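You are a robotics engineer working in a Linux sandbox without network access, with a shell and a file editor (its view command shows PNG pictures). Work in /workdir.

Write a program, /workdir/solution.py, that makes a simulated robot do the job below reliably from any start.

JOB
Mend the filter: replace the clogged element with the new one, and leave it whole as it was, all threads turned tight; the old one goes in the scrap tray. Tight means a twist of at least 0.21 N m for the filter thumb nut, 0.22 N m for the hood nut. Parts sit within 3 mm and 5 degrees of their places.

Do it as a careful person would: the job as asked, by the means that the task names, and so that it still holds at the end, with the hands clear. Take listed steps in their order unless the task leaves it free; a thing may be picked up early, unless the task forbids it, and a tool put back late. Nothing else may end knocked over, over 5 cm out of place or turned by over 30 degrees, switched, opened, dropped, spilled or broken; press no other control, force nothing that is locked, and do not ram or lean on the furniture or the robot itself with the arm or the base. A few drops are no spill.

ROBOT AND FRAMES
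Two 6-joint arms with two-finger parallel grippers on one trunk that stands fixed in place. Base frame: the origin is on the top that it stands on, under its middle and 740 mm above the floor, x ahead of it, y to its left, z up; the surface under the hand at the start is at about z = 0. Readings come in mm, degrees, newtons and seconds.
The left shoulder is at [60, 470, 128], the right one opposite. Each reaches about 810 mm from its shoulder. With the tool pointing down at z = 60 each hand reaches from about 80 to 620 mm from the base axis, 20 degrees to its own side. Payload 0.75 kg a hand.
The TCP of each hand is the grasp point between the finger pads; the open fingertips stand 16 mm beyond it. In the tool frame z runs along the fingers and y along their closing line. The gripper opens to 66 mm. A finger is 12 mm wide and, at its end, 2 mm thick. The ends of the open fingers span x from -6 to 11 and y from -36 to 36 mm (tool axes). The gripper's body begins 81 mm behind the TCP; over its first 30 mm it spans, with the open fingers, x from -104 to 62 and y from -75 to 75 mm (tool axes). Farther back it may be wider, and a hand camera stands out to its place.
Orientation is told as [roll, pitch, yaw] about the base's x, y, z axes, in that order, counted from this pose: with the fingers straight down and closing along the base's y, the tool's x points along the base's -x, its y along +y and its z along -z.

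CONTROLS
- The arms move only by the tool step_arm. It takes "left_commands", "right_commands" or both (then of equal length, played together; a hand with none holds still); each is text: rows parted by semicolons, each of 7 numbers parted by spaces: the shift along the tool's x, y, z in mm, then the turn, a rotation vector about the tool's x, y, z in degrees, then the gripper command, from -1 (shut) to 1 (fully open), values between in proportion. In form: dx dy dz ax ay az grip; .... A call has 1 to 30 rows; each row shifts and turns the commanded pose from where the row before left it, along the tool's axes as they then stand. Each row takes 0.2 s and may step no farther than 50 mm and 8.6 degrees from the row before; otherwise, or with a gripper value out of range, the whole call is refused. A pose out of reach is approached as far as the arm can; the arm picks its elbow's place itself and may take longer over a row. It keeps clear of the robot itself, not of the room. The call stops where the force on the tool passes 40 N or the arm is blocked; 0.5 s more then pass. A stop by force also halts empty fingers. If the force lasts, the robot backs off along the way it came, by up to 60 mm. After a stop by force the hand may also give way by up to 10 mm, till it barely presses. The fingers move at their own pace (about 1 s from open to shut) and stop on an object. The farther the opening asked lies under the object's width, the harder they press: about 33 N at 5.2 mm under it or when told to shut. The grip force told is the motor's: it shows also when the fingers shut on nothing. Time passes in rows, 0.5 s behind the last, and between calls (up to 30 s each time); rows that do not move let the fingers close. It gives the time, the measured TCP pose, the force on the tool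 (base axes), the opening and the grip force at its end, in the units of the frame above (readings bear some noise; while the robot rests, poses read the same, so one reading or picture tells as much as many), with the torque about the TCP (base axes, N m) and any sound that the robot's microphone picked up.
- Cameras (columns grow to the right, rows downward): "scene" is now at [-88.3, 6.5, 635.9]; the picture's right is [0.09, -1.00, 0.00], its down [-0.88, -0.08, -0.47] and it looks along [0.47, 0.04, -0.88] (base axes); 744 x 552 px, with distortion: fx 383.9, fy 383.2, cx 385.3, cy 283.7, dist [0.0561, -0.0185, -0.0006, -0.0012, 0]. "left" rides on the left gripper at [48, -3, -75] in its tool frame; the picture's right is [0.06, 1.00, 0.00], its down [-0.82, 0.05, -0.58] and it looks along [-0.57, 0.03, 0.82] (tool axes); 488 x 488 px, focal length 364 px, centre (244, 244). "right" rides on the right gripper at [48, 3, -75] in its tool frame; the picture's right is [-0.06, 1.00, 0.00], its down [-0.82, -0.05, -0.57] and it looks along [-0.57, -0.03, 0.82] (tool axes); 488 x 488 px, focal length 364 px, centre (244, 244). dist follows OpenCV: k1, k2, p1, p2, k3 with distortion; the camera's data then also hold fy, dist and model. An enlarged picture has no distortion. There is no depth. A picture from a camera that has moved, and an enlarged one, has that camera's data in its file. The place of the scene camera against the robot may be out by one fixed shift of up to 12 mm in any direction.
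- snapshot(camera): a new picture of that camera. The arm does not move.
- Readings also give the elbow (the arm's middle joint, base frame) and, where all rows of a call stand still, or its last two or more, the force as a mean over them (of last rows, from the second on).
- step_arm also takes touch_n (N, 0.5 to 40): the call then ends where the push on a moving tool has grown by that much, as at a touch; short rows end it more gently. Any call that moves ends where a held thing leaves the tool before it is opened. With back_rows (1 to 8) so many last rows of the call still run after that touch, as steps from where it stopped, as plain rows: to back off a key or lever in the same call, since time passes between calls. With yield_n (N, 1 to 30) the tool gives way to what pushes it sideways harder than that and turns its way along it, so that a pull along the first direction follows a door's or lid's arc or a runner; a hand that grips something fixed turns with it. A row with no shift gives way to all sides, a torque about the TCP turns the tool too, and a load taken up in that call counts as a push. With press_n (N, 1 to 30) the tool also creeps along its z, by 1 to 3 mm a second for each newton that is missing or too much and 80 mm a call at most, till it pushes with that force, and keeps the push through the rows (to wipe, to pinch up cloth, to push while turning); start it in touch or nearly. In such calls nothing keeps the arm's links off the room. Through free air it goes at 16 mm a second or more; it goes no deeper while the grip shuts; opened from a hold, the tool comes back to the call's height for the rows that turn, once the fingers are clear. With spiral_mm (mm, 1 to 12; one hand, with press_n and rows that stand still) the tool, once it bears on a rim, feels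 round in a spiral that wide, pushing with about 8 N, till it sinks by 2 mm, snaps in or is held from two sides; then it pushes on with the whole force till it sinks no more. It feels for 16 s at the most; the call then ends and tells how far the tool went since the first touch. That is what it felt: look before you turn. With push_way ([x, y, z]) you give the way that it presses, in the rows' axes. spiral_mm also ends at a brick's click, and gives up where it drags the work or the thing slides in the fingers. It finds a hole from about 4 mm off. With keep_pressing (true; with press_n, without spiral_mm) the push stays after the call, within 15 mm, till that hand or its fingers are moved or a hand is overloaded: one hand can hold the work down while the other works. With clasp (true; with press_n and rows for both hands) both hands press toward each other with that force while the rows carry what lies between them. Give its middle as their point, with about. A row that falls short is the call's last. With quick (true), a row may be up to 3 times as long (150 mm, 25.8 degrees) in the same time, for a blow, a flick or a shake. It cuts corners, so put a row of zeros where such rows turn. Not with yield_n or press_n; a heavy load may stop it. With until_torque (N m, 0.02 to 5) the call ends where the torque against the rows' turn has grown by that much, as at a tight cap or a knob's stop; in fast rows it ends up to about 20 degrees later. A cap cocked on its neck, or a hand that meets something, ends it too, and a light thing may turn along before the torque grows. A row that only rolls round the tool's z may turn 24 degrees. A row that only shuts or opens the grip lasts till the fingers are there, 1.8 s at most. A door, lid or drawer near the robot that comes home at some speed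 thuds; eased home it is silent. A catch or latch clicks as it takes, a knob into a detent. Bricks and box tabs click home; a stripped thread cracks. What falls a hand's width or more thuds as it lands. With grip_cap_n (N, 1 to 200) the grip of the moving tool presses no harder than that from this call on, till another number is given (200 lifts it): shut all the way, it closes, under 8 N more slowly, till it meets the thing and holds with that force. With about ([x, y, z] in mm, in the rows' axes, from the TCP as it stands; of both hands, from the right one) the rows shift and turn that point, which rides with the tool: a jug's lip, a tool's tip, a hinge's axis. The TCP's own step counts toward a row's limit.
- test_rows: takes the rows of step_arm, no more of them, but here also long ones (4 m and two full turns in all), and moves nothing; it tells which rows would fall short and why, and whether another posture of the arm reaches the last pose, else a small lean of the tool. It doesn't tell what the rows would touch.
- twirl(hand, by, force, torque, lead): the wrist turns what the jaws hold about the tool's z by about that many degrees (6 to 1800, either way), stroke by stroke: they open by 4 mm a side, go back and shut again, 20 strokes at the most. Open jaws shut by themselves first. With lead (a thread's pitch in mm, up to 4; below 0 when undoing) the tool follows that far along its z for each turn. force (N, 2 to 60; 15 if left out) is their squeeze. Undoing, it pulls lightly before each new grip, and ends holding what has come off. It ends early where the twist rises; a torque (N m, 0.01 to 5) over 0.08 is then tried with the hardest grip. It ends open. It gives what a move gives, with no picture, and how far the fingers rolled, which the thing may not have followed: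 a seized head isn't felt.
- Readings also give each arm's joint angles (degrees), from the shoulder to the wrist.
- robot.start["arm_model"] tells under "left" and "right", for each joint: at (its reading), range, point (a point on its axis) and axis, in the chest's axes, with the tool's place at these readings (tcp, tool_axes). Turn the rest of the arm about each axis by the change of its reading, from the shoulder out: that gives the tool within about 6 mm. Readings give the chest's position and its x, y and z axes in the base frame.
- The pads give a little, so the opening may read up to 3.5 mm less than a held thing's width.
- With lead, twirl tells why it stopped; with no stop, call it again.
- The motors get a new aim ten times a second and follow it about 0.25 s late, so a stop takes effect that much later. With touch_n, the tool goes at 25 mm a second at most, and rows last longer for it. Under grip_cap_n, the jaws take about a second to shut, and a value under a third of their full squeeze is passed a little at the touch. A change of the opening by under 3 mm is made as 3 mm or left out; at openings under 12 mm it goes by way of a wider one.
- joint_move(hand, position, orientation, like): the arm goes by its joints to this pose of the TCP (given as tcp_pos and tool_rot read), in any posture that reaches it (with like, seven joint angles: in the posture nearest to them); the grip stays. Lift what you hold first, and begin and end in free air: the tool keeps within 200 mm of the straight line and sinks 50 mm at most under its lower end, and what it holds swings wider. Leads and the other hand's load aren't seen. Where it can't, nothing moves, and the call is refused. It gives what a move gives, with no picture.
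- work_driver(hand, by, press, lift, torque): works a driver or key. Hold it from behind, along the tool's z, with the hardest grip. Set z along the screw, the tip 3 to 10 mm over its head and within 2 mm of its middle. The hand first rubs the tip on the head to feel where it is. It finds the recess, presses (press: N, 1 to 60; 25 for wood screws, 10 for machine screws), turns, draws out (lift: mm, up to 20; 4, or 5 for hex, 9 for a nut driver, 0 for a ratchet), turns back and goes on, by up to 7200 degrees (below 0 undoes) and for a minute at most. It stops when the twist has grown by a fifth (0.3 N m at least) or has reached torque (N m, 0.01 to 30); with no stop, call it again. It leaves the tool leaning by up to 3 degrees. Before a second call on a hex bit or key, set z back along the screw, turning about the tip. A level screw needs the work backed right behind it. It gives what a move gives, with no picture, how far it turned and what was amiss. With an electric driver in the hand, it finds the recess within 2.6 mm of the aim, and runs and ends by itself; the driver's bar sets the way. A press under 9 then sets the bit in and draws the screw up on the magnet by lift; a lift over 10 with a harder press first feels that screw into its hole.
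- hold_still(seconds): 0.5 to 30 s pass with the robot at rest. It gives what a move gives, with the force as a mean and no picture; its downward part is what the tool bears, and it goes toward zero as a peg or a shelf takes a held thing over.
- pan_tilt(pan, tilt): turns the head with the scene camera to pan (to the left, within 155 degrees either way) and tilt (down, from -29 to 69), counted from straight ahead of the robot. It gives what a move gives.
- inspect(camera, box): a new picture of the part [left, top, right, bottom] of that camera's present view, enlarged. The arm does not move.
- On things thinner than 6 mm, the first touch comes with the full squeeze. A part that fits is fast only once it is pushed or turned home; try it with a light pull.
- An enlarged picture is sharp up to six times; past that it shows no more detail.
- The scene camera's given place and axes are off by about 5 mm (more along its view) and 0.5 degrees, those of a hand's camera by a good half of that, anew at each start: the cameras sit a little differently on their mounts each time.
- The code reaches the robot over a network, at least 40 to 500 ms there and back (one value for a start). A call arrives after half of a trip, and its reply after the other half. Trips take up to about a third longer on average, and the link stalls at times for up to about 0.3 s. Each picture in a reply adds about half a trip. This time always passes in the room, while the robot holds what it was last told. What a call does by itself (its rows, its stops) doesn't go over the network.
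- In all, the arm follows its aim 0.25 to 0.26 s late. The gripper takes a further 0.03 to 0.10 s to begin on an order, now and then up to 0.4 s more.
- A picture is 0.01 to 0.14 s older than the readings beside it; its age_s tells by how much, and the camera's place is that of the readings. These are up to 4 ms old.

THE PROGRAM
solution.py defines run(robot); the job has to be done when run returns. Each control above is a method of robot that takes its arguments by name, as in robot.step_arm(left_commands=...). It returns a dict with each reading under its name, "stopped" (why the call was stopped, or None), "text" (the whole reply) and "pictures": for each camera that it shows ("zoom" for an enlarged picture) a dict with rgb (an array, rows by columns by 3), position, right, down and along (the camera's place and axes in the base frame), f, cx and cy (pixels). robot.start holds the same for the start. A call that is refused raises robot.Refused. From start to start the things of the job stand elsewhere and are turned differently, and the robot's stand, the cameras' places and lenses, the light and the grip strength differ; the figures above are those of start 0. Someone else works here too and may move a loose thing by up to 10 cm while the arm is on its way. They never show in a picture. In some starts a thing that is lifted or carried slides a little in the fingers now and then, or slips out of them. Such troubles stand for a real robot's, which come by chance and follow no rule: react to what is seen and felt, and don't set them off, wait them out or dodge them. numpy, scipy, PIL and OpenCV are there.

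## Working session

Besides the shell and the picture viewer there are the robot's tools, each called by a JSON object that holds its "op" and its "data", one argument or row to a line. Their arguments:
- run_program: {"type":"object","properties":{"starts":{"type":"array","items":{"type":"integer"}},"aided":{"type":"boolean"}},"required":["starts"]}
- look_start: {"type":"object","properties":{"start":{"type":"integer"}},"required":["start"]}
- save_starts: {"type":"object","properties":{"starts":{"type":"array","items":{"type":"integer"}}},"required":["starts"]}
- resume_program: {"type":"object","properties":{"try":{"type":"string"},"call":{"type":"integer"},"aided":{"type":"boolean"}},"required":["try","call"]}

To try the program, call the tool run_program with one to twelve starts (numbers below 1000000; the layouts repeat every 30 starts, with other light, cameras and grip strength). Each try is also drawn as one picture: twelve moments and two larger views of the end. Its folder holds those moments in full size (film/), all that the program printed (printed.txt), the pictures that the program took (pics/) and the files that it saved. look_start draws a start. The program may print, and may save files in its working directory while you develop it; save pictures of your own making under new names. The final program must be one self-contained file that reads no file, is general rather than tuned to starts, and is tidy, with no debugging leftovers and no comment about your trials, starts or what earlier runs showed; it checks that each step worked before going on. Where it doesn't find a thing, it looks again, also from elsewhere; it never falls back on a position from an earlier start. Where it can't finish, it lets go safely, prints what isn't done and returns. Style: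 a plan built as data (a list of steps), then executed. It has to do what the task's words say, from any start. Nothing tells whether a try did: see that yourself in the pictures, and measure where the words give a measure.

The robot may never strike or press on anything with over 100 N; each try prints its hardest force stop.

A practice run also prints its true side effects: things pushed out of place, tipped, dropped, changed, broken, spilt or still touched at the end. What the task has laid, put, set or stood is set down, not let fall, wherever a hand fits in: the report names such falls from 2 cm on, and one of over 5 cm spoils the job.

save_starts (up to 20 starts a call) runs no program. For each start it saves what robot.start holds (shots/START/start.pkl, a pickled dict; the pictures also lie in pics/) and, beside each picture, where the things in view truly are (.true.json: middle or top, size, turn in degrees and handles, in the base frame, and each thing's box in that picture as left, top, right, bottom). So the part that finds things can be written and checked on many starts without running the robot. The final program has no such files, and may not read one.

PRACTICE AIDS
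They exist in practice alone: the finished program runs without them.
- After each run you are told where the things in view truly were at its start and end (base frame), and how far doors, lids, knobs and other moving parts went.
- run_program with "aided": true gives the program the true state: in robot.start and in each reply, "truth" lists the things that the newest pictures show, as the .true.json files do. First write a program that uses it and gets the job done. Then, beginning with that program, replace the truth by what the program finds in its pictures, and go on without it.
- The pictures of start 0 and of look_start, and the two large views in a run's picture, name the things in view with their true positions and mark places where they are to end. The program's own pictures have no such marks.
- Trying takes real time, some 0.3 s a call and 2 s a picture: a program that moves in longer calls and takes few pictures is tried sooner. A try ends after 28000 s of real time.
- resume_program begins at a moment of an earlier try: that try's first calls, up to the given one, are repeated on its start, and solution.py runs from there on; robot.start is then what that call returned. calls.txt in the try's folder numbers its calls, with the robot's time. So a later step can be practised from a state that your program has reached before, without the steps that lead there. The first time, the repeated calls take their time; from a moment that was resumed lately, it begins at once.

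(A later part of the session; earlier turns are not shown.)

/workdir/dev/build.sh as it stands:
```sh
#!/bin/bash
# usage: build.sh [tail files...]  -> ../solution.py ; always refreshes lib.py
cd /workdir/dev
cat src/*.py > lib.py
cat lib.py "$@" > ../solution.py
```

{"op": "run_program", "data": {
  "starts": [146,147,148,149,150,151,152,153,154,155,156,157],
  "aided": false
}}

```text
start 146: the program ran to its end; ended at 1681 s after 960 calls; force stops 1, the hardest at 40 N; side effects: none; picture: runs/048_start146/film.png
truly, at the start (base frame, mm): new element middle [110.0, -205.0, 23.0], turned 3.0 degrees; baffle disc middle [220.0, -50.0, 78.0], turned -90.0 degrees; charcoal cartridge middle [220.0, -50.0, 92.0], turned -90.0 degrees; filter hood middle [220.0, -50.0, 85.0], turned -90.0 degrees; hood nut middle [220.0, -50.0, 160.0], turned -90.0 degrees; clogged element middle [220.0, -50.0, 51.0], turned -90.0 degrees; scrap tray top [346.0, 173.0, 4.0], turned -128.0 degrees; filter leaflet middle [445.0, -168.0, 133.0], turned -93.0 degrees; scrap tray middle [346.0, 173.0, 15.0], turned -128.0 degrees
truly, at the end (base frame, mm): new element middle [221.0, -49.0, 51.0], turned -87.0 degrees; baffle disc middle [221.0, -50.0, 78.0], turned -92.0 degrees; charcoal cartridge middle [220.0, -50.0, 92.0], turned -43.0 degrees; filter hood middle [221.0, -50.0, 85.0], turned -91.0 degrees; hood nut middle [220.0, -50.0, 160.0], turned -18.0 degrees; clogged element middle [339.0, 167.0, 27.0], turned -39.0 degrees; scrap tray top [348.0, 172.0, 4.0], turned -128.0 degrees
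Trouble: the clamp disc is not where it was.
Trouble: the right arm was stopped (stopped in row 1 (right hand): the force on the tool passed its limit at 40 N (the readings are from after the stop); the commanded pose is now the measured one).
Trouble: the right arm was stopped (stopped in row 7 (right hand): the held thing left the tool; the commanded pose is now the measured one).
The filter is mended.

start 147: the program ran to its end; ended at 1941 s after 1021 calls; force stops 0; side effects: none; picture: runs/048_start147/film.png
truly, at the start (base frame, mm): new element middle [230.0, -144.0, 23.0], turned 172.0 degrees; baffle disc middle [270.0, 50.0, 78.0], turned -90.0 degrees; charcoal cartridge middle [270.0, 50.0, 92.0], turned -90.0 degrees; filter hood middle [270.0, 50.0, 85.0], turned -90.0 degrees; hood nut middle [270.0, 50.0, 160.0], turned -90.0 degrees; clogged element middle [270.0, 50.0, 51.0], turned -90.0 degrees; scrap tray top [160.0, 256.0, 4.0], turned -69.0 degrees; scrap tray middle [160.0, 256.0, 15.0], turned -69.0 degrees; filter leaflet middle [543.0, 27.0, 133.0], turned -110.0 degrees
truly, at the end (base frame, mm): new element middle [270.0, 49.0, 51.0], turned -177.0 degrees; baffle disc middle [271.0, 51.0, 78.0], turned -90.0 degrees; charcoal cartridge middle [269.0, 50.0, 92.0], turned -88.0 degrees; filter hood middle [271.0, 50.0, 85.0], turned -91.0 degrees; hood nut middle [270.0, 50.0, 160.0], turned -31.0 degrees; clogged element middle [157.0, 253.0, 27.0], turned 10.0 degrees; scrap tray top [160.0, 255.0, 4.0], turned -69.0 degrees; scrap tray middle [160.0, 255.0, 15.0], turned -69.0 degrees
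Trouble: the left arm was stopped (stopped in row 27 (left hand): the held thing left the tool; the commanded pose is now the measured one).
Trouble: the clamp disc is not where it was.
Trouble: the left arm was stopped (stopped in row 9 (left hand): the held thing left the tool; the commanded pose is now the measured one).
The filter is mended.

start 148: the program ran to its end; ended at 1909 s after 1111 calls; force stops 2, the hardest at 40 N; side effects: none; picture: runs/048_start148/film.png
truly, at the start (base frame, mm): new element middle [284.0, -148.0, 23.0], turned 110.0 degrees; baffle disc middle [270.0, 0.0, 78.0], turned -90.0 degrees; charcoal cartridge middle [270.0, 0.0, 92.0], turned -90.0 degrees; filter hood middle [270.0, 0.0, 85.0], turned -90.0 degrees; hood nut middle [270.0, 0.0, 160.0], turned -90.0 degrees; clogged element middle [270.0, 0.0, 51.0], turned -90.0 degrees; scrap tray top [209.0, 165.0, 4.0], turned -72.0 degrees; scrap tray middle [209.0, 165.0, 15.0], turned -72.0 degrees; filter leaflet middle [526.0, -22.0, 133.0], turned -104.0 degrees
truly, at the end (base frame, mm): new element middle [270.0, 1.0, 51.0], turned 96.0 degrees; baffle disc middle [269.0, 0.0, 77.0], turned -103.0 degrees; charcoal cartridge middle [269.0, 0.0, 92.0], turned -89.0 degrees; clamp disc middle [269.0, 0.0, 106.0], turned -89.0 degrees; filter hood middle [271.0, 0.0, 85.0], turned -97.0 degrees; hood nut middle [270.0, 0.0, 160.0], turned -30.0 degrees; clogged element middle [204.0, 164.0, 27.0], turned -34.0 degrees; scrap tray top [210.0, 162.0, 4.0], turned -72.0 degrees
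Trouble: the left arm was stopped (stopped in row 11 (left hand): the held thing left the tool; the commanded pose is now the measured one).
Trouble: the baffle disc is not where it was.
Trouble: the filter thumb nut sits askew in the fingers.
Trouble: the left arm was stopped (stopped in row 1 (left hand): the force on the tool passed its limit at 40 N (the readings are from after the stop); the commanded pose is now the measured one).
The filter is mended.

start 149: the program ran to its end; ended at 1755 s after 910 calls; force stops 0; side effects: none; picture: runs/048_start149/film.png
truly, at the start (base frame, mm): new element middle [177.0, -83.0, 23.0], turned 22.0 degrees; baffle disc middle [270.0, 50.0, 78.0], turned -90.0 degrees; charcoal cartridge middle [270.0, 50.0, 92.0], turned -90.0 degrees; filter hood middle [270.0, 50.0, 85.0], turned -90.0 degrees; hood nut middle [270.0, 50.0, 160.0], turned -90.0 degrees; clogged element middle [270.0, 50.0, 51.0], turned -90.0 degrees; scrap tray top [268.0, 298.0, 4.0], turned -92.0 degrees; scrap tray middle [268.0, 298.0, 15.0], turned -92.0 degrees
truly, at the end (base frame, mm): new element middle [270.0, 49.0, 51.0], turned 11.0 degrees; baffle disc middle [270.0, 49.0, 78.0], turned -89.0 degrees; charcoal cartridge middle [270.0, 49.0, 92.0], turned -178.0 degrees; filter hood middle [269.0, 50.0, 85.0], turned -87.0 degrees; hood nut middle [270.0, 50.0, 160.0], turned -25.0 degrees; clogged element middle [266.0, 291.0, 27.0], turned 8.0 degrees; scrap tray top [269.0, 298.0, 4.0], turned -92.0 degrees; scrap tray middle [269.0, 298.0, 15.0], turned -92.0 degrees
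Trouble: the charcoal cartridge is not where it was.
Trouble: the hood nut sits askew in the fingers.
The filter is mended.

start 150: the program ran to its end; ended at 2038 s after 1033 calls; force stops 0; side effects: none; picture: runs/048_start150/film.png
truly, at the start (base frame, mm): new element middle [269.0, -170.0, 23.0], turned -55.0 degrees; baffle disc middle [270.0, 0.0, 78.0], turned -90.0 degrees; charcoal cartridge middle [270.0, 0.0, 92.0], turned -90.0 degrees; filter hood middle [270.0, 0.0, 85.0], turned -90.0 degrees; hood nut middle [270.0, 0.0, 160.0], turned -90.0 degrees; clogged element middle [270.0, 0.0, 51.0], turned -90.0 degrees; scrap tray top [167.0, 188.0, 4.0], turned -63.0 degrees; scrap tray middle [167.0, 188.0, 15.0], turned -63.0 degrees; filter leaflet middle [611.0, -2.0, 133.0], turned -93.0 degrees
truly, at the end (base frame, mm): new element middle [269.0, 0.0, 51.0], turned -54.0 degrees; baffle disc middle [270.0, 0.0, 78.0], turned -86.0 degrees; charcoal cartridge middle [270.0, 0.0, 92.0], turned -89.0 degrees; filter hood middle [269.0, 0.0, 85.0], turned -94.0 degrees; hood nut middle [270.0, 0.0, 160.0], turned -50.0 degrees; clogged element middle [165.0, 184.0, 27.0], turned -18.0 degrees; scrap tray top [168.0, 186.0, 4.0], turned -63.0 degrees
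Trouble: the left arm was stopped (stopped in row 6 (left hand): the held thing left the tool; the commanded pose is now the measured one).
Trouble: the filter thumb nut is not properly held.
Trouble: the new element is not where it was.
The filter is mended.

start 151: the program ran to its end; ended at 1579 s after 827 calls; force stops 0; side effects: none; picture: runs/048_start151/film.png
truly, at the start (base frame, mm): new element middle [296.0, -308.0, 23.0], turned -168.0 degrees; baffle disc middle [270.0, -150.0, 78.0], turned -90.0 degrees; charcoal cartridge middle [270.0, -150.0, 92.0], turned -90.0 degrees; filter hood middle [270.0, -150.0, 85.0], turned -90.0 degrees; hood nut middle [270.0, -150.0, 160.0], turned -90.0 degrees; clogged element middle [270.0, -150.0, 51.0], turned -90.0 degrees; scrap tray top [180.0, 65.0, 4.0], turned -116.0 degrees; filter leaflet middle [516.0, -135.0, 133.0], turned -108.0 degrees
truly, at the end (base frame, mm): new element middle [271.0, -149.0, 51.0], turned 139.0 degrees; baffle disc middle [271.0, -150.0, 78.0], turned -90.0 degrees; charcoal cartridge middle [271.0, -150.0, 92.0], turned -139.0 degrees; clamp disc middle [270.0, -150.0, 106.0], turned -90.0 degrees; filter hood middle [271.0, -150.0, 85.0], turned -88.0 degrees; filter thumb nut middle [270.0, -150.0, 118.0], turned 44.0 degrees; hood nut middle [270.0, -150.0, 160.0], turned -20.0 degrees; clogged element middle [179.0, 65.0, 27.0], turned -69.0 degrees; scrap tray top [180.0, 66.0, 4.0], turned -116.0 degrees
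The filter is mended.

start 152: the program ran to its end; ended at 1926 s after 882 calls; force stops 0; side effects: none; picture: runs/048_start152/film.png
truly, at the start (base frame, mm): new element middle [376.0, 14.0, 23.0], turned -8.0 degrees; baffle disc middle [270.0, -50.0, 78.0], turned -90.0 degrees; charcoal cartridge middle [270.0, -50.0, 92.0], turned -90.0 degrees; filter hood middle [270.0, -50.0, 85.0], turned -90.0 degrees; hood nut middle [270.0, -50.0, 160.0], turned -90.0 degrees; clogged element middle [270.0, -50.0, 51.0], turned -90.0 degrees; scrap tray top [147.0, 75.0, 4.0], turned -90.0 degrees; scrap tray middle [147.0, 75.0, 15.0], turned -90.0 degrees; filter leaflet middle [615.0, -62.0, 133.0], turned -97.0 degrees
truly, at the end (base frame, mm): new element middle [271.0, -50.0, 51.0], turned 5.0 degrees; baffle disc middle [269.0, -50.0, 78.0], turned -90.0 degrees; charcoal cartridge middle [270.0, -50.0, 92.0], turned -90.0 degrees; clamp disc middle [270.0, -49.0, 106.0], turned -91.0 degrees; filter hood middle [270.0, -50.0, 85.0], turned -92.0 degrees; hood nut middle [270.0, -50.0, 160.0], turned -18.0 degrees; clogged element middle [143.0, 78.0, 27.0], turned -72.0 degrees; scrap tray top [147.0, 76.0, 4.0], turned -90.0 degrees
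The filter is mended.

start 153: the program ran to its end; ended at 1802 s after 905 calls; force stops 0; side effects: none; picture: runs/048_start153/film.png
truly, at the start (base frame, mm): new element middle [164.0, -207.0, 23.0], turned 103.0 degrees; baffle disc middle [220.0, 0.0, 78.0], turned -90.0 degrees; charcoal cartridge middle [220.0, 0.0, 92.0], turned -90.0 degrees; filter hood middle [220.0, 0.0, 85.0], turned -90.0 degrees; hood nut middle [220.0, 0.0, 160.0], turned -90.0 degrees; clogged element middle [220.0, 0.0, 51.0], turned -90.0 degrees; scrap tray top [227.0, 161.0, 4.0], turned -92.0 degrees; filter leaflet middle [441.0, -137.0, 133.0], turned -102.0 degrees; scrap tray middle [227.0, 161.0, 15.0], turned -92.0 degrees
truly, at the end (base frame, mm): new element middle [221.0, 0.0, 51.0], turned 30.0 degrees; baffle disc middle [220.0, -1.0, 78.0], turned -87.0 degrees; charcoal cartridge middle [221.0, 0.0, 92.0], turned -89.0 degrees; filter hood middle [220.0, 0.0, 85.0], turned -94.0 degrees; hood nut middle [220.0, 0.0, 160.0], turned -26.0 degrees; clogged element middle [226.0, 158.0, 27.0], turned -56.0 degrees; scrap tray top [229.0, 159.0, 4.0], turned -92.0 degrees
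The filter is mended.

start 154: the program ran to its end; ended at 1796 s after 850 calls; force stops 0; side effects: none; picture: runs/048_start154/film.png
truly, at the start (base frame, mm): new element middle [357.0, -164.0, 23.0], turned -147.0 degrees; baffle disc middle [270.0, -50.0, 78.0], turned -90.0 degrees; charcoal cartridge middle [270.0, -50.0, 92.0], turned -90.0 degrees; filter hood middle [270.0, -50.0, 85.0], turned -90.0 degrees; hood nut middle [270.0, -50.0, 160.0], turned -90.0 degrees; clogged element middle [270.0, -50.0, 51.0], turned -90.0 degrees; scrap tray top [141.0, 169.0, 4.0], turned -117.0 degrees; scrap tray middle [141.0, 169.0, 15.0], turned -117.0 degrees; filter leaflet middle [571.0, -181.0, 133.0], turned -100.0 degrees
truly, at the end (base frame, mm): new element middle [271.0, -49.0, 51.0], turned -156.0 degrees; baffle disc middle [270.0, -49.0, 78.0], turned -94.0 degrees; charcoal cartridge middle [269.0, -50.0, 92.0], turned -100.0 degrees; filter hood middle [269.0, -50.0, 85.0], turned -92.0 degrees; hood nut middle [270.0, -50.0, 160.0], turned -28.0 degrees; clogged element middle [139.0, 168.0, 27.0], turned -42.0 degrees; scrap tray top [142.0, 167.0, 4.0], turned -117.0 degrees
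The filter is mended.

start 155: the program ran to its end; ended at 1530 s after 838 calls; force stops 0; side effects: none; picture: runs/048_start155/film.png
truly, at the start (base frame, mm): new element middle [261.0, -258.0, 23.0], turned 143.0 degrees; baffle disc middle [270.0, -50.0, 78.0], turned -90.0 degrees; charcoal cartridge middle [270.0, -50.0, 92.0], turned -90.0 degrees; filter hood middle [270.0, -50.0, 85.0], turned -90.0 degrees; hood nut middle [270.0, -50.0, 160.0], turned -90.0 degrees; clogged element middle [270.0, -50.0, 51.0], turned -90.0 degrees; scrap tray top [257.0, 208.0, 4.0], turned -73.0 degrees; scrap tray middle [257.0, 208.0, 15.0], turned -73.0 degrees; filter leaflet middle [589.0, 25.0, 133.0], turned -78.0 degrees
truly, at the end (base frame, mm): new element middle [271.0, -49.0, 51.0], turned 83.0 degrees; baffle disc middle [271.0, -50.0, 78.0], turned -91.0 degrees; charcoal cartridge middle [271.0, -50.0, 92.0], turned -41.0 degrees; filter hood middle [270.0, -49.0, 85.0], turned -95.0 degrees; hood nut middle [270.0, -50.0, 160.0], turned -22.0 degrees; clogged element middle [258.0, 202.0, 27.0], turned -25.0 degrees; scrap tray top [258.0, 207.0, 4.0], turned -73.0 degrees; scrap tray middle [258.0, 207.0, 15.0], turned -73.0 degrees
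The filter is mended.

start 156: the program ran to its end; ended at 1663 s after 889 calls; force stops 0; side effects: none; picture: runs/048_start156/film.png
truly, at the start (base frame, mm): new element middle [130.0, -123.0, 23.0], turned -63.0 degrees; baffle disc middle [220.0, 0.0, 78.0], turned -90.0 degrees; charcoal cartridge middle [220.0, 0.0, 92.0], turned -90.0 degrees; filter hood middle [220.0, 0.0, 85.0], turned -90.0 degrees; hood nut middle [220.0, 0.0, 160.0], turned -90.0 degrees; clogged element middle [220.0, 0.0, 51.0], turned -90.0 degrees; scrap tray top [291.0, 161.0, 4.0], turned -80.0 degrees; scrap tray middle [291.0, 161.0, 15.0], turned -80.0 degrees; filter leaflet middle [565.0, 94.0, 133.0], turned -74.0 degrees
truly, at the end (base frame, mm): new element middle [220.0, 1.0, 51.0], turned -95.0 degrees; baffle disc middle [220.0, 0.0, 78.0], turned -88.0 degrees; charcoal cartridge middle [221.0, 0.0, 92.0], turned -87.0 degrees; filter hood middle [220.0, -1.0, 85.0], turned -88.0 degrees; hood nut middle [220.0, 0.0, 160.0], turned -55.0 degrees; clogged element middle [294.0, 160.0, 27.0], turned -47.0 degrees; scrap tray top [292.0, 160.0, 4.0], turned -80.0 degrees
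The filter is mended.

start 157: the program ran to its end; ended at 1888 s after 873 calls; force stops 0; side effects: none; picture: runs/048_start157/film.png
truly, at the start (base frame, mm): new element middle [123.0, -226.0, 23.0], turned -30.0 degrees; baffle disc middle [170.0, -50.0, 78.0], turned -90.0 degrees; charcoal cartridge middle [170.0, -50.0, 92.0], turned -90.0 degrees; filter hood middle [170.0, -50.0, 85.0], turned -90.0 degrees; hood nut middle [170.0, -50.0, 160.0], turned -90.0 degrees; clogged element middle [170.0, -50.0, 51.0], turned -90.0 degrees; scrap tray top [274.0, 130.0, 4.0], turned -84.0 degrees; filter leaflet middle [494.0, 13.0, 133.0], turned -99.0 degrees
truly, at the end (base frame, mm): new element middle [170.0, -50.0, 51.0], turned -122.0 degrees; baffle disc middle [169.0, -50.0, 78.0], turned -66.0 degrees; charcoal cartridge middle [169.0, -51.0, 92.0], turned -90.0 degrees; clamp disc middle [170.0, -51.0, 106.0], turned -90.0 degrees; filter hood middle [170.0, -49.0, 85.0], turned -90.0 degrees; hood nut middle [170.0, -50.0, 160.0], turned -49.0 degrees; clogged element middle [272.0, 127.0, 27.0], turned -46.0 degrees; scrap tray top [274.0, 129.0, 4.0], turned -84.0 degrees
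Trouble: the baffle disc is not where it was.
The filter is mended.
```

```bash
cd /workdir/runs/048_start146; ls; ls film; wc -l calls.txt; head -5 calls.txt | cut -c1-250; grep -n -i "limit\|left the tool" calls.txt | cut -c1-400; echo; cd ../048_start148; grep -n -i "limit\|left the tool" calls.txt | cut -c1-400
```

```text
calls.txt
film
film.png
pics
printed.txt
solution.py
00_0s.png
01_44s.png
02_98s.png
03_176s.png
04_286s.png
05_459s.png
06_642s.png
07_792s.png
08_950s.png
09_1200s.png
10_1441s.png
11_1681s.png
960 calls.txt
1 5.6 s step_arm
2 6.4 s step_arm
3 6.4 s snapshot
4 9.8 s step_arm
5 10.6 s step_arm
```

View /workdir/runs/048_start146/film.png

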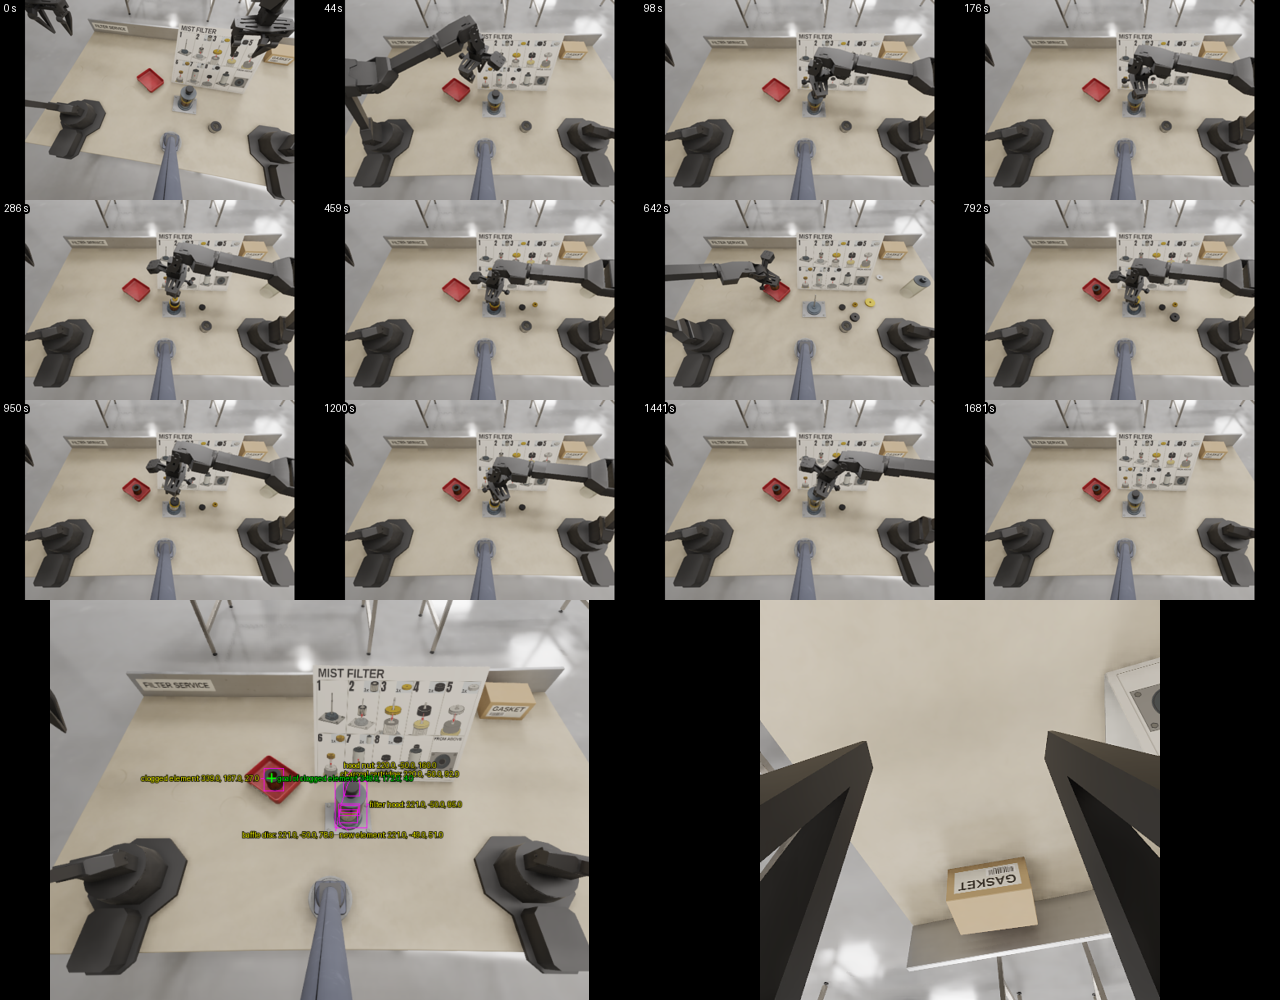

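```bash
cd /workdir/runs; for s in 146 147 148 149 150 157; do echo == $s; grep -n hold_still 048_start$s/calls.txt | awk '{print $1,$2}' | tr '\n' ';'; echo; done; ls 048_start146/pics | head -5; ls 048_start146/pics | wc -l; cat /workdir/dev/spy.py; cat /workdir/dev/res.py; cat /workdir/dev/mont.py
```

```text
== 146
505:505 887.7;508:508 894.6;604:604 1006.5;611:611 1016.2;780:780 1356.5;782:782 1361.2;
== 147
221:221 460.7;223:223 465.2;517:517 956.9;519:519 961.5;641:641 1154.7;643:643 1159.5;
== 148
361:361 672.1;363:363 676.5;485:485 859.6;487:487 863.9;697:697 1159.7;699:699 1164.0;936:936 1587.8;938:938 1592.2;
== 149
464:464 878.0;466:466 882.6;776:776 1462.7;778:778 1467.3;
== 150
257:257 533.4;259:259 538.4;303:303 609.0;305:305 613.8;490:490 980.9;493:493 986.7;
== 157
428:428 930.5;430:430 935.5;
000_left.json
000_left.png
000_right.json
000_right.png
000_scene.json
256


# ================= DEBUG HELPERS =================
import pickle, time, traceback, sys, os
from PIL import Image
np.set_printoptions(precision=1, suppress=True, linewidth=220)
LOG = open("log.txt", "w", buffering=1)
class Spy:
    def __init__(s, robot):
        s.r = robot; s.start = robot.start; s.Refused = robot.Refused; s.log = []; s.truth = {}; s.base = 0; s.last = robot.start; s.fresh = set()
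        s.note(robot.start)
    def note(s, rep):
        if rep.get("pictures"):
            s.fresh = set()
            for t in rep.get("truth", []) or []:
                if "centre" in t:
                    o = s.truth.get(t["name"]); j = getattr(s, "job", None)
                    held = j and any(a.held and a.held.name == t["name"] for a in j.arms)
                    if o and not held and o["foot_top_z"][0] < 10 and t["foot_top_z"][0] < 10 and (norm(np.subtract(o["centre"], t["centre"])) > 4 or abs(o.get("tilt", 0) - t.get("tilt", 0)) > 5):
                        say("    !! MOVED", t["name"], o["centre"], "->", t["centre"], "tilt", t.get("tilt"))
                    s.truth[t["name"]] = t; s.fresh.add(t["name"])
    def __getattr__(s, name):
        if name in ("job", "busy"): raise AttributeError(name)
        f = getattr(s.r, name)
        def call(**k):
            rep = f(**k); s.log.append((name, k, {a: b for a, b in rep.items() if a not in ("pictures", "truth")})); s.note(rep)
            if "clock" in rep: s.last = rep
            if rep.get("stopped") and "until_torque" not in k: say("    stopped:", rep["stopped"])
            for line in rep.get("text", "").split("\n"):
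                if "sound" in line.lower() or "heard" in line.lower(): say("    ", line[:150])
            return rep
        return call
SPY = [None]
def say(*a):
    r = SPY[0]; print(f"[{len(r.log) + r.base}]" if r else "", *a, file=LOG)
def tr(name):
    r = SPY[0]; t = r.truth.get(name)
    if not t: return ""
    return f"{'' if name in r.fresh else 'old '}true {t['centre'][:2]} z{t['foot_top_z'][0]} tilt {t.get('tilt')} yaw {t.get('yaw')}"
def hook(cls, name, after):
    f = getattr(cls, name)
    def g(*a, **k):
        out = f(*a, **k); after(out, *a, **k); return out
    g.__name__ = name; setattr(cls, name, g)
SHARES = []
_locate = locate
def locate(*a, **k):
    out = _locate(*a, **k); SHARES.append(round(float(out[1]), 2)); return out
def shares():
    s = list(SHARES); SHARES.clear(); return s
_cal = Arm.calibrate
def _calibrate(arm, *a, **k):
    t = arm.tool; s = _cal(arm, *a, **k); say(f"  cal {arm.side} {s:.2f}", (arm.tool - t)[:3, 3], arm.errors); return s
Arm.calibrate = _calibrate
def _grip(arm):
    g = arm.grip; n = arm.lean; d = arm.held.grip(n) @ inv(g)
    return f"lean {n} slid {carried(g, [2, 0, TIP]) - carried(arm.held.grip(n), [2, 0, TIP])} {turn_of(d[:3, :3])}"
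hook(Job, "sight_load", lambda o, j, arm: say("  load", shares(), _grip(arm), f"w {arm.width} at", arm.load[:3, 3], tr(arm.held.name)))
hook(Job, "sight_part", lambda o, j, arm, part, *a: say("  part", shares(), carried(j.bench.loose[part], UP * part.height / 2 * lies(j.bench.loose[part])), f"LIES {bearing(j.bench.loose[part][:, 2]):.0f}" * int(lies(j.bench.loose[part])), tr(part.name)))
hook(Job, "grasp", lambda o, j, arm, part, goal: say(f"  grasp {arm.side} w {arm.width} miss", arm.miss(goal)[:3]))
hook(Job, "draw_up", lambda o, j, arm, *a: say(f"  draw_up {o:.2f} of", a, f"q6 {arm.joints[5]:.0f}"))
hook(Job, "find_filter", lambda o, j: say("  filter", shares(), j.bench.filter[:3, 3], j.camera_error, tr("hood nut")))
hook(Job, "survey", lambda o, j, *a: (shares(), say("  survey", {p.name: (f[:3, 3].round().tolist(), round(tilt_of(f))) for p, f in j.bench.loose.items()}, "tray", j.bench.tray is not None and j.bench.tray[:2, 3], "leaflet", j.bench.leaflet is not None and j.bench.leaflet[:2, 3])))
hook(Arm, "feel", lambda o, arm, goal, *a, **k: say(f"  feel {bool(o)} F {arm.force} tw {arm.twist:.2f}", "load" if arm.held else "tool", (arm.load if arm.held else arm.tool)[:3, 3]))
_cot = camera_on_tool
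def camera_on_tool(*a):
    o = _cot(*a); say(f"  mount", (o - a[1])[:3, 3]); return o
def checkpoint(job, k):
    r = job.robot; ov = job.bench.overview
    state = dict(job=dict((a, b) for a, b in job.__dict__.items() if a not in ("robot", "arms", "bench", "carry_out")), arms=[{a: b for a, b in arm.__dict__.items() if a != "robot"} for arm in job.arms],
                 bench={a: b for a, b in job.bench.__dict__.items() if a != "overview"}, truth=r.truth, call=len(r.log) + r.base, step=k)
    def enc(x):
        if isinstance(x, Part): return ("PART", x.name)
        if isinstance(x, dict): return {enc(a): enc(b) for a, b in x.items()}
        if isinstance(x, (list, set)): return type(x)(enc(a) for a in x)
        return x
    if ov is not None:
        state["ov"] = f"ov{id(ov)}.pkl"
        if not os.path.exists(state["ov"]): pickle.dump((ov.view.picture, ov.view.frame), open(state["ov"], "wb"))
    pickle.dump(enc(state), open(f"ck{state['call']}.pkl", "wb"))
def restore(job, folder, call):
    names = {p.name: p for p in (*AS_FOUND, NEW_ELEMENT)}
    def dec(x):
        if isinstance(x, tuple) and len(x) == 2 and isinstance(x[0], str) and x[0] == "PART": return names[x[1]]
        if isinstance(x, dict): return {dec(a): dec(b) for a, b in x.items()}
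        if isinstance(x, (list, set)): return type(x)(dec(a) for a in x)
        return x
    st = dec(pickle.load(open(f"{folder}/ck{call}.pkl", "rb")))
    job.__dict__.update(st["job"]); job.bench.__dict__.update(st["bench"]); job.robot.truth = st["truth"]; job.robot.base = st["call"]
    if not isinstance(job.bench.dropped, set): job.bench.dropped = {job.bench.dropped}
    for arm, d in zip(job.arms, st["arms"]): arm.__dict__.update(d)
    if "ov" in st: job.bench.overview = Overview(View(*pickle.load(open(f"{folder}/{st['ov']}", "rb"))))
    return st["step"]
hook(Overview, "tray", lambda o, ov: say(f"  tray {o[1]:.2f}", o[0][:2, 3], tr("scrap tray")))
hook(Overview, "shows_tray", lambda o, ov, f: say("  shows_tray", o, round(ov.red[ov.covered([(TRAY, f)])].mean(), 2), ov.red[ov.covered([(TRAY, f)])].sum(), ov.red[ov.covered([(TRAY, f)], 121) & ~ov.covered([(TRAY, f)])].sum()))
hook(Job, "seek_on_rod", lambda o, j, ov, part: say("  on rod?", part.name, shares()[-1:], j.bench.stack.get(part), tr(part.name)))
hook(Job, "seek_on_table", lambda o, j, cam, ov: say("  on table", cam, sorted(shares())[::-1][:9], {p.name: f[:3, 3].round().tolist() for p, f in j.bench.loose.items()}))
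def _top(o, j, arm):
    part = list(j.bench.stack)[-1]; say(f"  top {part.name}", shares()[-1:], f"z {j.bench.stack[part]:.1f}", tr(part.name))
hook(Job, "check_stack", _top)
_grasp = Job.grasp
def _g2(j, arm, part, goal):
    for o in j.arms:
        if o is not arm and o.held: say("  handover", shares(), "seen - giver", (goal @ inv(part.grip(0)) - o.load)[:3, 3], (goal @ inv(part.grip(0)) - o.load)[:3, 2] * 57, tr(part.name))
    return _grasp(j, arm, part, goal)
Job.grasp = _g2
def print(*a, file=None, _p=print):
    if file: return _p(*a, file=file)
    r = SPY[0]; _p(f"[{len(r.log) + r.base}]", str(a[0])[:130]); say("PRINT", *a, shares(), [(x.side, x.width) for x in r.job.arms])
    if str(a[0]).startswith("Trouble"):
        checkpoint(r.job, r.step); say("   ", tr(r.busy))
_run, _Job, _PLAN = run, Job, list(PLAN)
def run(robot):
    global Job
    robot = SPY[0] = Spy(robot)
    if RESUME: robot.start = {**robot.start, "pictures": pickle.load(open("/workdir/shots/0/start.pkl", "rb"))["pictures"]}
    job = robot.job = _Job(robot); first = 0
    if RESUME: first = restore(job, *RESUME); AFTER(job)
    PLAN[:] = _PLAN[first:first + LIMIT]; robot.step = first - 1
    class Job(_Job):
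        def __new__(cls, robot): return job
    def carry_out(step, *args):
        robot.step += 1; robot.busy = args[0].name if args else None; checkpoint(job, robot.step)
        say("==", step.__name__, robot.busy, "t", robot.last["clock"])
        return _Job.carry_out(job, step, *args)
    job.carry_out = carry_out
    try: _run(robot)
    except Exception as e:
        say(traceback.format_exc()[-900:], shares()); print(f"CRASH {e!r}")
    pickle.dump(robot.log, open("log.pkl", "wb"))
RESUME = None
LIMIT = 99
AFTER = lambda job: None
RESUME = ("/workdir/runs/043_start134", 271)
LIMIT = 1
AFTER = lambda job: job.recover(0)
import sys,glob,os
from PIL import Image, ImageDraw
def mont(files,out,cols=4,w=400):
    ims=[Image.open(f).convert('RGB') for f in files]
    h=int(w*0.75); rows=(len(ims)+cols-1)//cols
    M=Image.new('RGB',(cols*w,rows*h))
    for i,(im,f) in enumerate(zip(ims,files)):
        im=im.copy(); im.thumbnail((w,h)); ImageDraw.Draw(im).text((3,3),os.path.basename(f),fill=(255,0,0)); M.paste(im,(i%cols*w,i//cols*h))
    M.save(out)
if __name__=='__main__': mont(sys.argv[2:],sys.argv[1])
```

```bash
cd /workdir/runs; sed -n '560,625p' 048_start146/calls.txt | awk '{printf "%s %s %s; ",$1,$2,$4}'; echo; echo; sed -n '900,945p' 048_start148/calls.txt | awk '{printf "%s %s %s; ",$1,$2,$4}'; echo; ls 048_start146/pics | grep png | tr '\n' ' '; echo; cat 048_start146/pics/$(ls 048_start146/pics | grep json | sed -n 60p)
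```

```text
560 961.6 step_arm; 561 962.5 step_arm; 562 963.5 step_arm; 563 965.5 step_arm; 564 966.2 step_arm; 565 966.3 snapshot; 566 968.4 step_arm; 567 969.1 step_arm; 568 969.9 step_arm; 569 970.9 step_arm; 570 971.8 step_arm; 571 972.8 step_arm; 572 974.8 step_arm; 573 975.5 step_arm; 574 975.6 snapshot; 575 977.6 step_arm; 576 978.5 step_arm; 577 979.2 step_arm; 578 980.0 step_arm; 579 980.8 step_arm; 580 981.5 step_arm; 581 982.3 step_arm; 582 983.0 step_arm; 583 983.8 step_arm; 584 984.8 step_arm; 585 985.8 step_arm; 586 986.7 step_arm; 587 988.7 step_arm; 588 989.5 step_arm; 589 990.4 step_arm; 590 991.2 step_arm; 591 992.0 step_arm; 592 992.0 snapshot; 593 994.0 step_arm; 594 994.7 step_arm; 595 995.5 step_arm; 596 996.5 step_arm; 597 997.4 step_arm; 598 998.4 step_arm; 599 1000.4 step_arm; 600 1001.1 step_arm; 601 1002.0 step_arm; 602 1002.8 step_arm; 603 1003.9 step_arm; 604 1006.5 hold_still; 605 1007.5 step_arm; 606 1008.4 step_arm; 607 1009.4 step_arm; 608 1012.2 step_arm; 609 1012.9 step_arm; 610 1013.7 step_arm; 611 1016.2 hold_still; 612 1018.0 step_arm; 613 1024.4 step_arm; 614 1025.2 step_arm; 615 1026.2 pan_tilt; 616 1026.3 snapshot; 617 1027.0 inspect; 618 1028.0 inspect; 619 1028.8 inspect; 620 1029.7 inspect; 621 1030.4 inspect; 622 1030.9 inspect; 623 1031.5 inspect; 624 1032.1 inspect; 625 1032.7 inspect; 

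900 1548.9 step_arm; 901 1549.9 step_arm; 902 1550.8 step_arm; 903 1552.0 step_arm; 904 1553.0 step_arm; 905 1554.0 step_arm; 906 1555.0 step_arm; 907 1557.0 step_arm; 908 1557.8 step_arm; 909 1558.5 step_arm; 910 1558.6 snapshot; 911 1560.9 step_arm; 912 1561.7 step_arm; 913 1562.5 step_arm; 914 1563.2 step_arm; 915 1564.0 step_arm; 916 1564.8 step_arm; 917 1565.6 step_arm; 918 1566.6 step_arm; 919 1567.5 step_arm; 920 1568.5 step_arm; 921 1570.5 step_arm; 922 1571.3 step_arm; 923 1571.4 snapshot; 924 1573.6 step_arm; 925 1574.3 step_arm; 926 1575.1 step_arm; 927 1576.2 step_arm; 928 1577.2 step_arm; 929 1578.2 step_arm; 930 1579.2 step_arm; 931 1580.2 step_arm; 932 1581.2 step_arm; 933 1583.2 step_arm; 934 1584.0 step_arm; 935 1585.2 step_arm; 936 1587.8 hold_still; 937 1589.6 step_arm; 938 1592.2 hold_still; 939 1593.2 step_arm; 940 1594.2 step_arm; 941 1595.2 step_arm; 942 1599.6 step_arm; 943 1600.4 step_arm; 944 1601.2 step_arm; 945 1607.6 step_arm; 
000_left.png 000_right.png 000_scene.png 004_right.png 007_left.png 010_scene.png 012_scene.png 013_zoom.png 018_left.png 022_left.png 026_left.png 030_left.png 037_right.png 041_right.png 045_right.png 049_right.png 054_right.png 1017_right.png 1021_scene.png 1022_zoom.png 117_right.png 122_right.png 134_right.png 141_right.png 150_right.png 156_right.png 168_right.png 176_right.png 243_right.png 247_right.png 258_right.png 265_right.png 273_right.png 277_right.png 290_right.png 298_right.png 305_right.png 309_right.png 319_right.png 326_right.png 335_right.png 339_right.png 350_right.png 361_left.png 374_left.png 378_left.png 380_scene.png 391_left.png 398_right.png 403_right.png 411_right.png 417_right.png 443_right.png 455_right.png 461_right.png 465_right.png 472_right.png 479_right.png 501_right.png 506_right.png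 510_right.png 520_right.png 527_right.png 546_right.png 552_right.png 556_right.png 565_scene.png 566_zoom.png 567_zoom.png 568_zoom.png 569_zoom.png 570_zoom.png 571_zoom.png 572_zoom.png 573_zoom.png 574_zoom.png 575_zoom.png 576_zoom.png 579_right.png 583_right.png 597_right.png 604_right.png 618_right.png 627_right.png 645_right.png 670_scene.png 671_zoom.png 672_zoom.png 673_zoom.png 674_zoom.png 675_zoom.png 676_zoom.png 677_zoom.png 678_zoom.png 679_zoom.png 683_right.png 701_right.png 707_right.png 711_right.png 721_right.png 727_right.png 745_right.png 752_right.png 823_right.png 830_right.png 834_right.png 846_scene.png 847_zoom.png 848_zoom.png 849_zoom.png 850_zoom.png 851_zoom.png 852_zoom.png 853_zoom.png 854_zoom.png 855_zoom.png 858_right.png 862_right.png 870_right.png 878_right.png 901_right.png 916_right.png 920_right.png 924_right.png 931_right.png 936_right.png 951_right.png 956_right.png 
{"position": [144.6, -307.8, 152.7], "right": [-0.8488, 0.5282, 0.025], "down": [0.4535, 0.7027, 0.5482], "along": [0.272, 0.4766, -0.8359], "f": 363.5, "cx": 244.0, "cy": 244.0, "age_s": 0.031}
```

```bash
cd /workdir/dev && cp ../solution.py clean_048.py && ./build.sh spy.py && cd ../runs && python3 ../dev/mont.py /tmp/m146.png 048_start146/pics/{597,604,618,627,645,683}_right.png 048_start146/pics/670_scene.png; ls 048_start148/pics | grep png | sort -n | tail -42 | tr '\n' ' '
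```

```text
760_scene.png 761_zoom.png 762_zoom.png 763_zoom.png 764_zoom.png 765_zoom.png 766_zoom.png 767_zoom.png 768_zoom.png 769_zoom.png 770_zoom.png 774_left.png 785_left.png 789_left.png 794_left.png 803_left.png 810_left.png 832_left.png 838_left.png 918_left.png 924_left.png 928_left.png 937_left.png 945_left.png 971_left.png 984_left.png 1009_scene.png 1010_zoom.png 1011_zoom.png 1016_left.png 1041_left.png 1056_left.png 1060_left.png 1065_left.png 1078_left.png 1084_left.png 1094_left.png 1101_left.png 1168_left.png 1173_scene.png 1174_zoom.png 1175_zoom.png 
```

{"op": "run_program", "data": {
  "starts": [146,148],
  "aided": true
}}

```text
start 146: the program ran to its end; ended at 1560 s after 849 calls; force stops 1, the hardest at 40 N; side effects: none; picture: runs/049_start146/film.png
truly, at the start (base frame, mm): new element middle [110.0, -205.0, 23.0], turned 3.0 degrees; baffle disc middle [220.0, -50.0, 78.0], turned -90.0 degrees; charcoal cartridge middle [220.0, -50.0, 92.0], turned -90.0 degrees; filter hood middle [220.0, -50.0, 85.0], turned -90.0 degrees; hood nut middle [220.0, -50.0, 160.0], turned -90.0 degrees; clogged element middle [220.0, -50.0, 51.0], turned -90.0 degrees; scrap tray top [346.0, 173.0, 4.0], turned -128.0 degrees; filter leaflet middle [445.0, -168.0, 133.0], turned -93.0 degrees; scrap tray middle [346.0, 173.0, 15.0], turned -128.0 degrees
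truly, at the end (base frame, mm): new element middle [220.0, -49.0, 51.0], turned -85.0 degrees; baffle disc middle [221.0, -49.0, 78.0], turned -120.0 degrees; charcoal cartridge middle [220.0, -50.0, 92.0], turned -95.0 degrees; filter hood middle [220.0, -50.0, 85.0], turned -94.0 degrees; hood nut middle [220.0, -50.0, 160.0], turned -36.0 degrees; clogged element middle [343.0, 164.0, 27.0], turned -40.0 degrees; scrap tray top [348.0, 172.0, 4.0], turned -128.0 degrees
[312] Trouble: the left arm was stopped (stopped in row 12 (left hand): the held thing left the tool; the commanded pose is now the meas
[849] The filter is mended.

start 148: the program ran to its end; ended at 1733 s after 966 calls; force stops 0; side effects: none; picture: runs/049_start148/film.png
truly, at the start (base frame, mm): new element middle [284.0, -148.0, 23.0], turned 110.0 degrees; baffle disc middle [270.0, 0.0, 78.0], turned -90.0 degrees; charcoal cartridge middle [270.0, 0.0, 92.0], turned -90.0 degrees; filter hood middle [270.0, 0.0, 85.0], turned -90.0 degrees; hood nut middle [270.0, 0.0, 160.0], turned -90.0 degrees; clogged element middle [270.0, 0.0, 51.0], turned -90.0 degrees; scrap tray top [209.0, 165.0, 4.0], turned -72.0 degrees; scrap tray middle [209.0, 165.0, 15.0], turned -72.0 degrees; filter leaflet middle [526.0, -22.0, 133.0], turned -104.0 degrees
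truly, at the end (base frame, mm): new element middle [270.0, 1.0, 51.0], turned 97.0 degrees; baffle disc middle [270.0, 1.0, 78.0], turned -84.0 degrees; charcoal cartridge middle [270.0, 0.0, 92.0], turned -140.0 degrees; filter hood middle [270.0, 0.0, 85.0], turned -86.0 degrees; hood nut middle [270.0, 0.0, 160.0], turned -25.0 degrees; clogged element middle [204.0, 162.0, 27.0], turned -39.0 degrees; scrap tray top [210.0, 162.0, 4.0], turned -72.0 degrees
[553] Trouble: the clamp disc is not where it was.
[577] Trouble: the left arm was stopped (a row fell short).
[604] Trouble: the left arm was stopped (a row fell short).
[966] The filter is mended.
```

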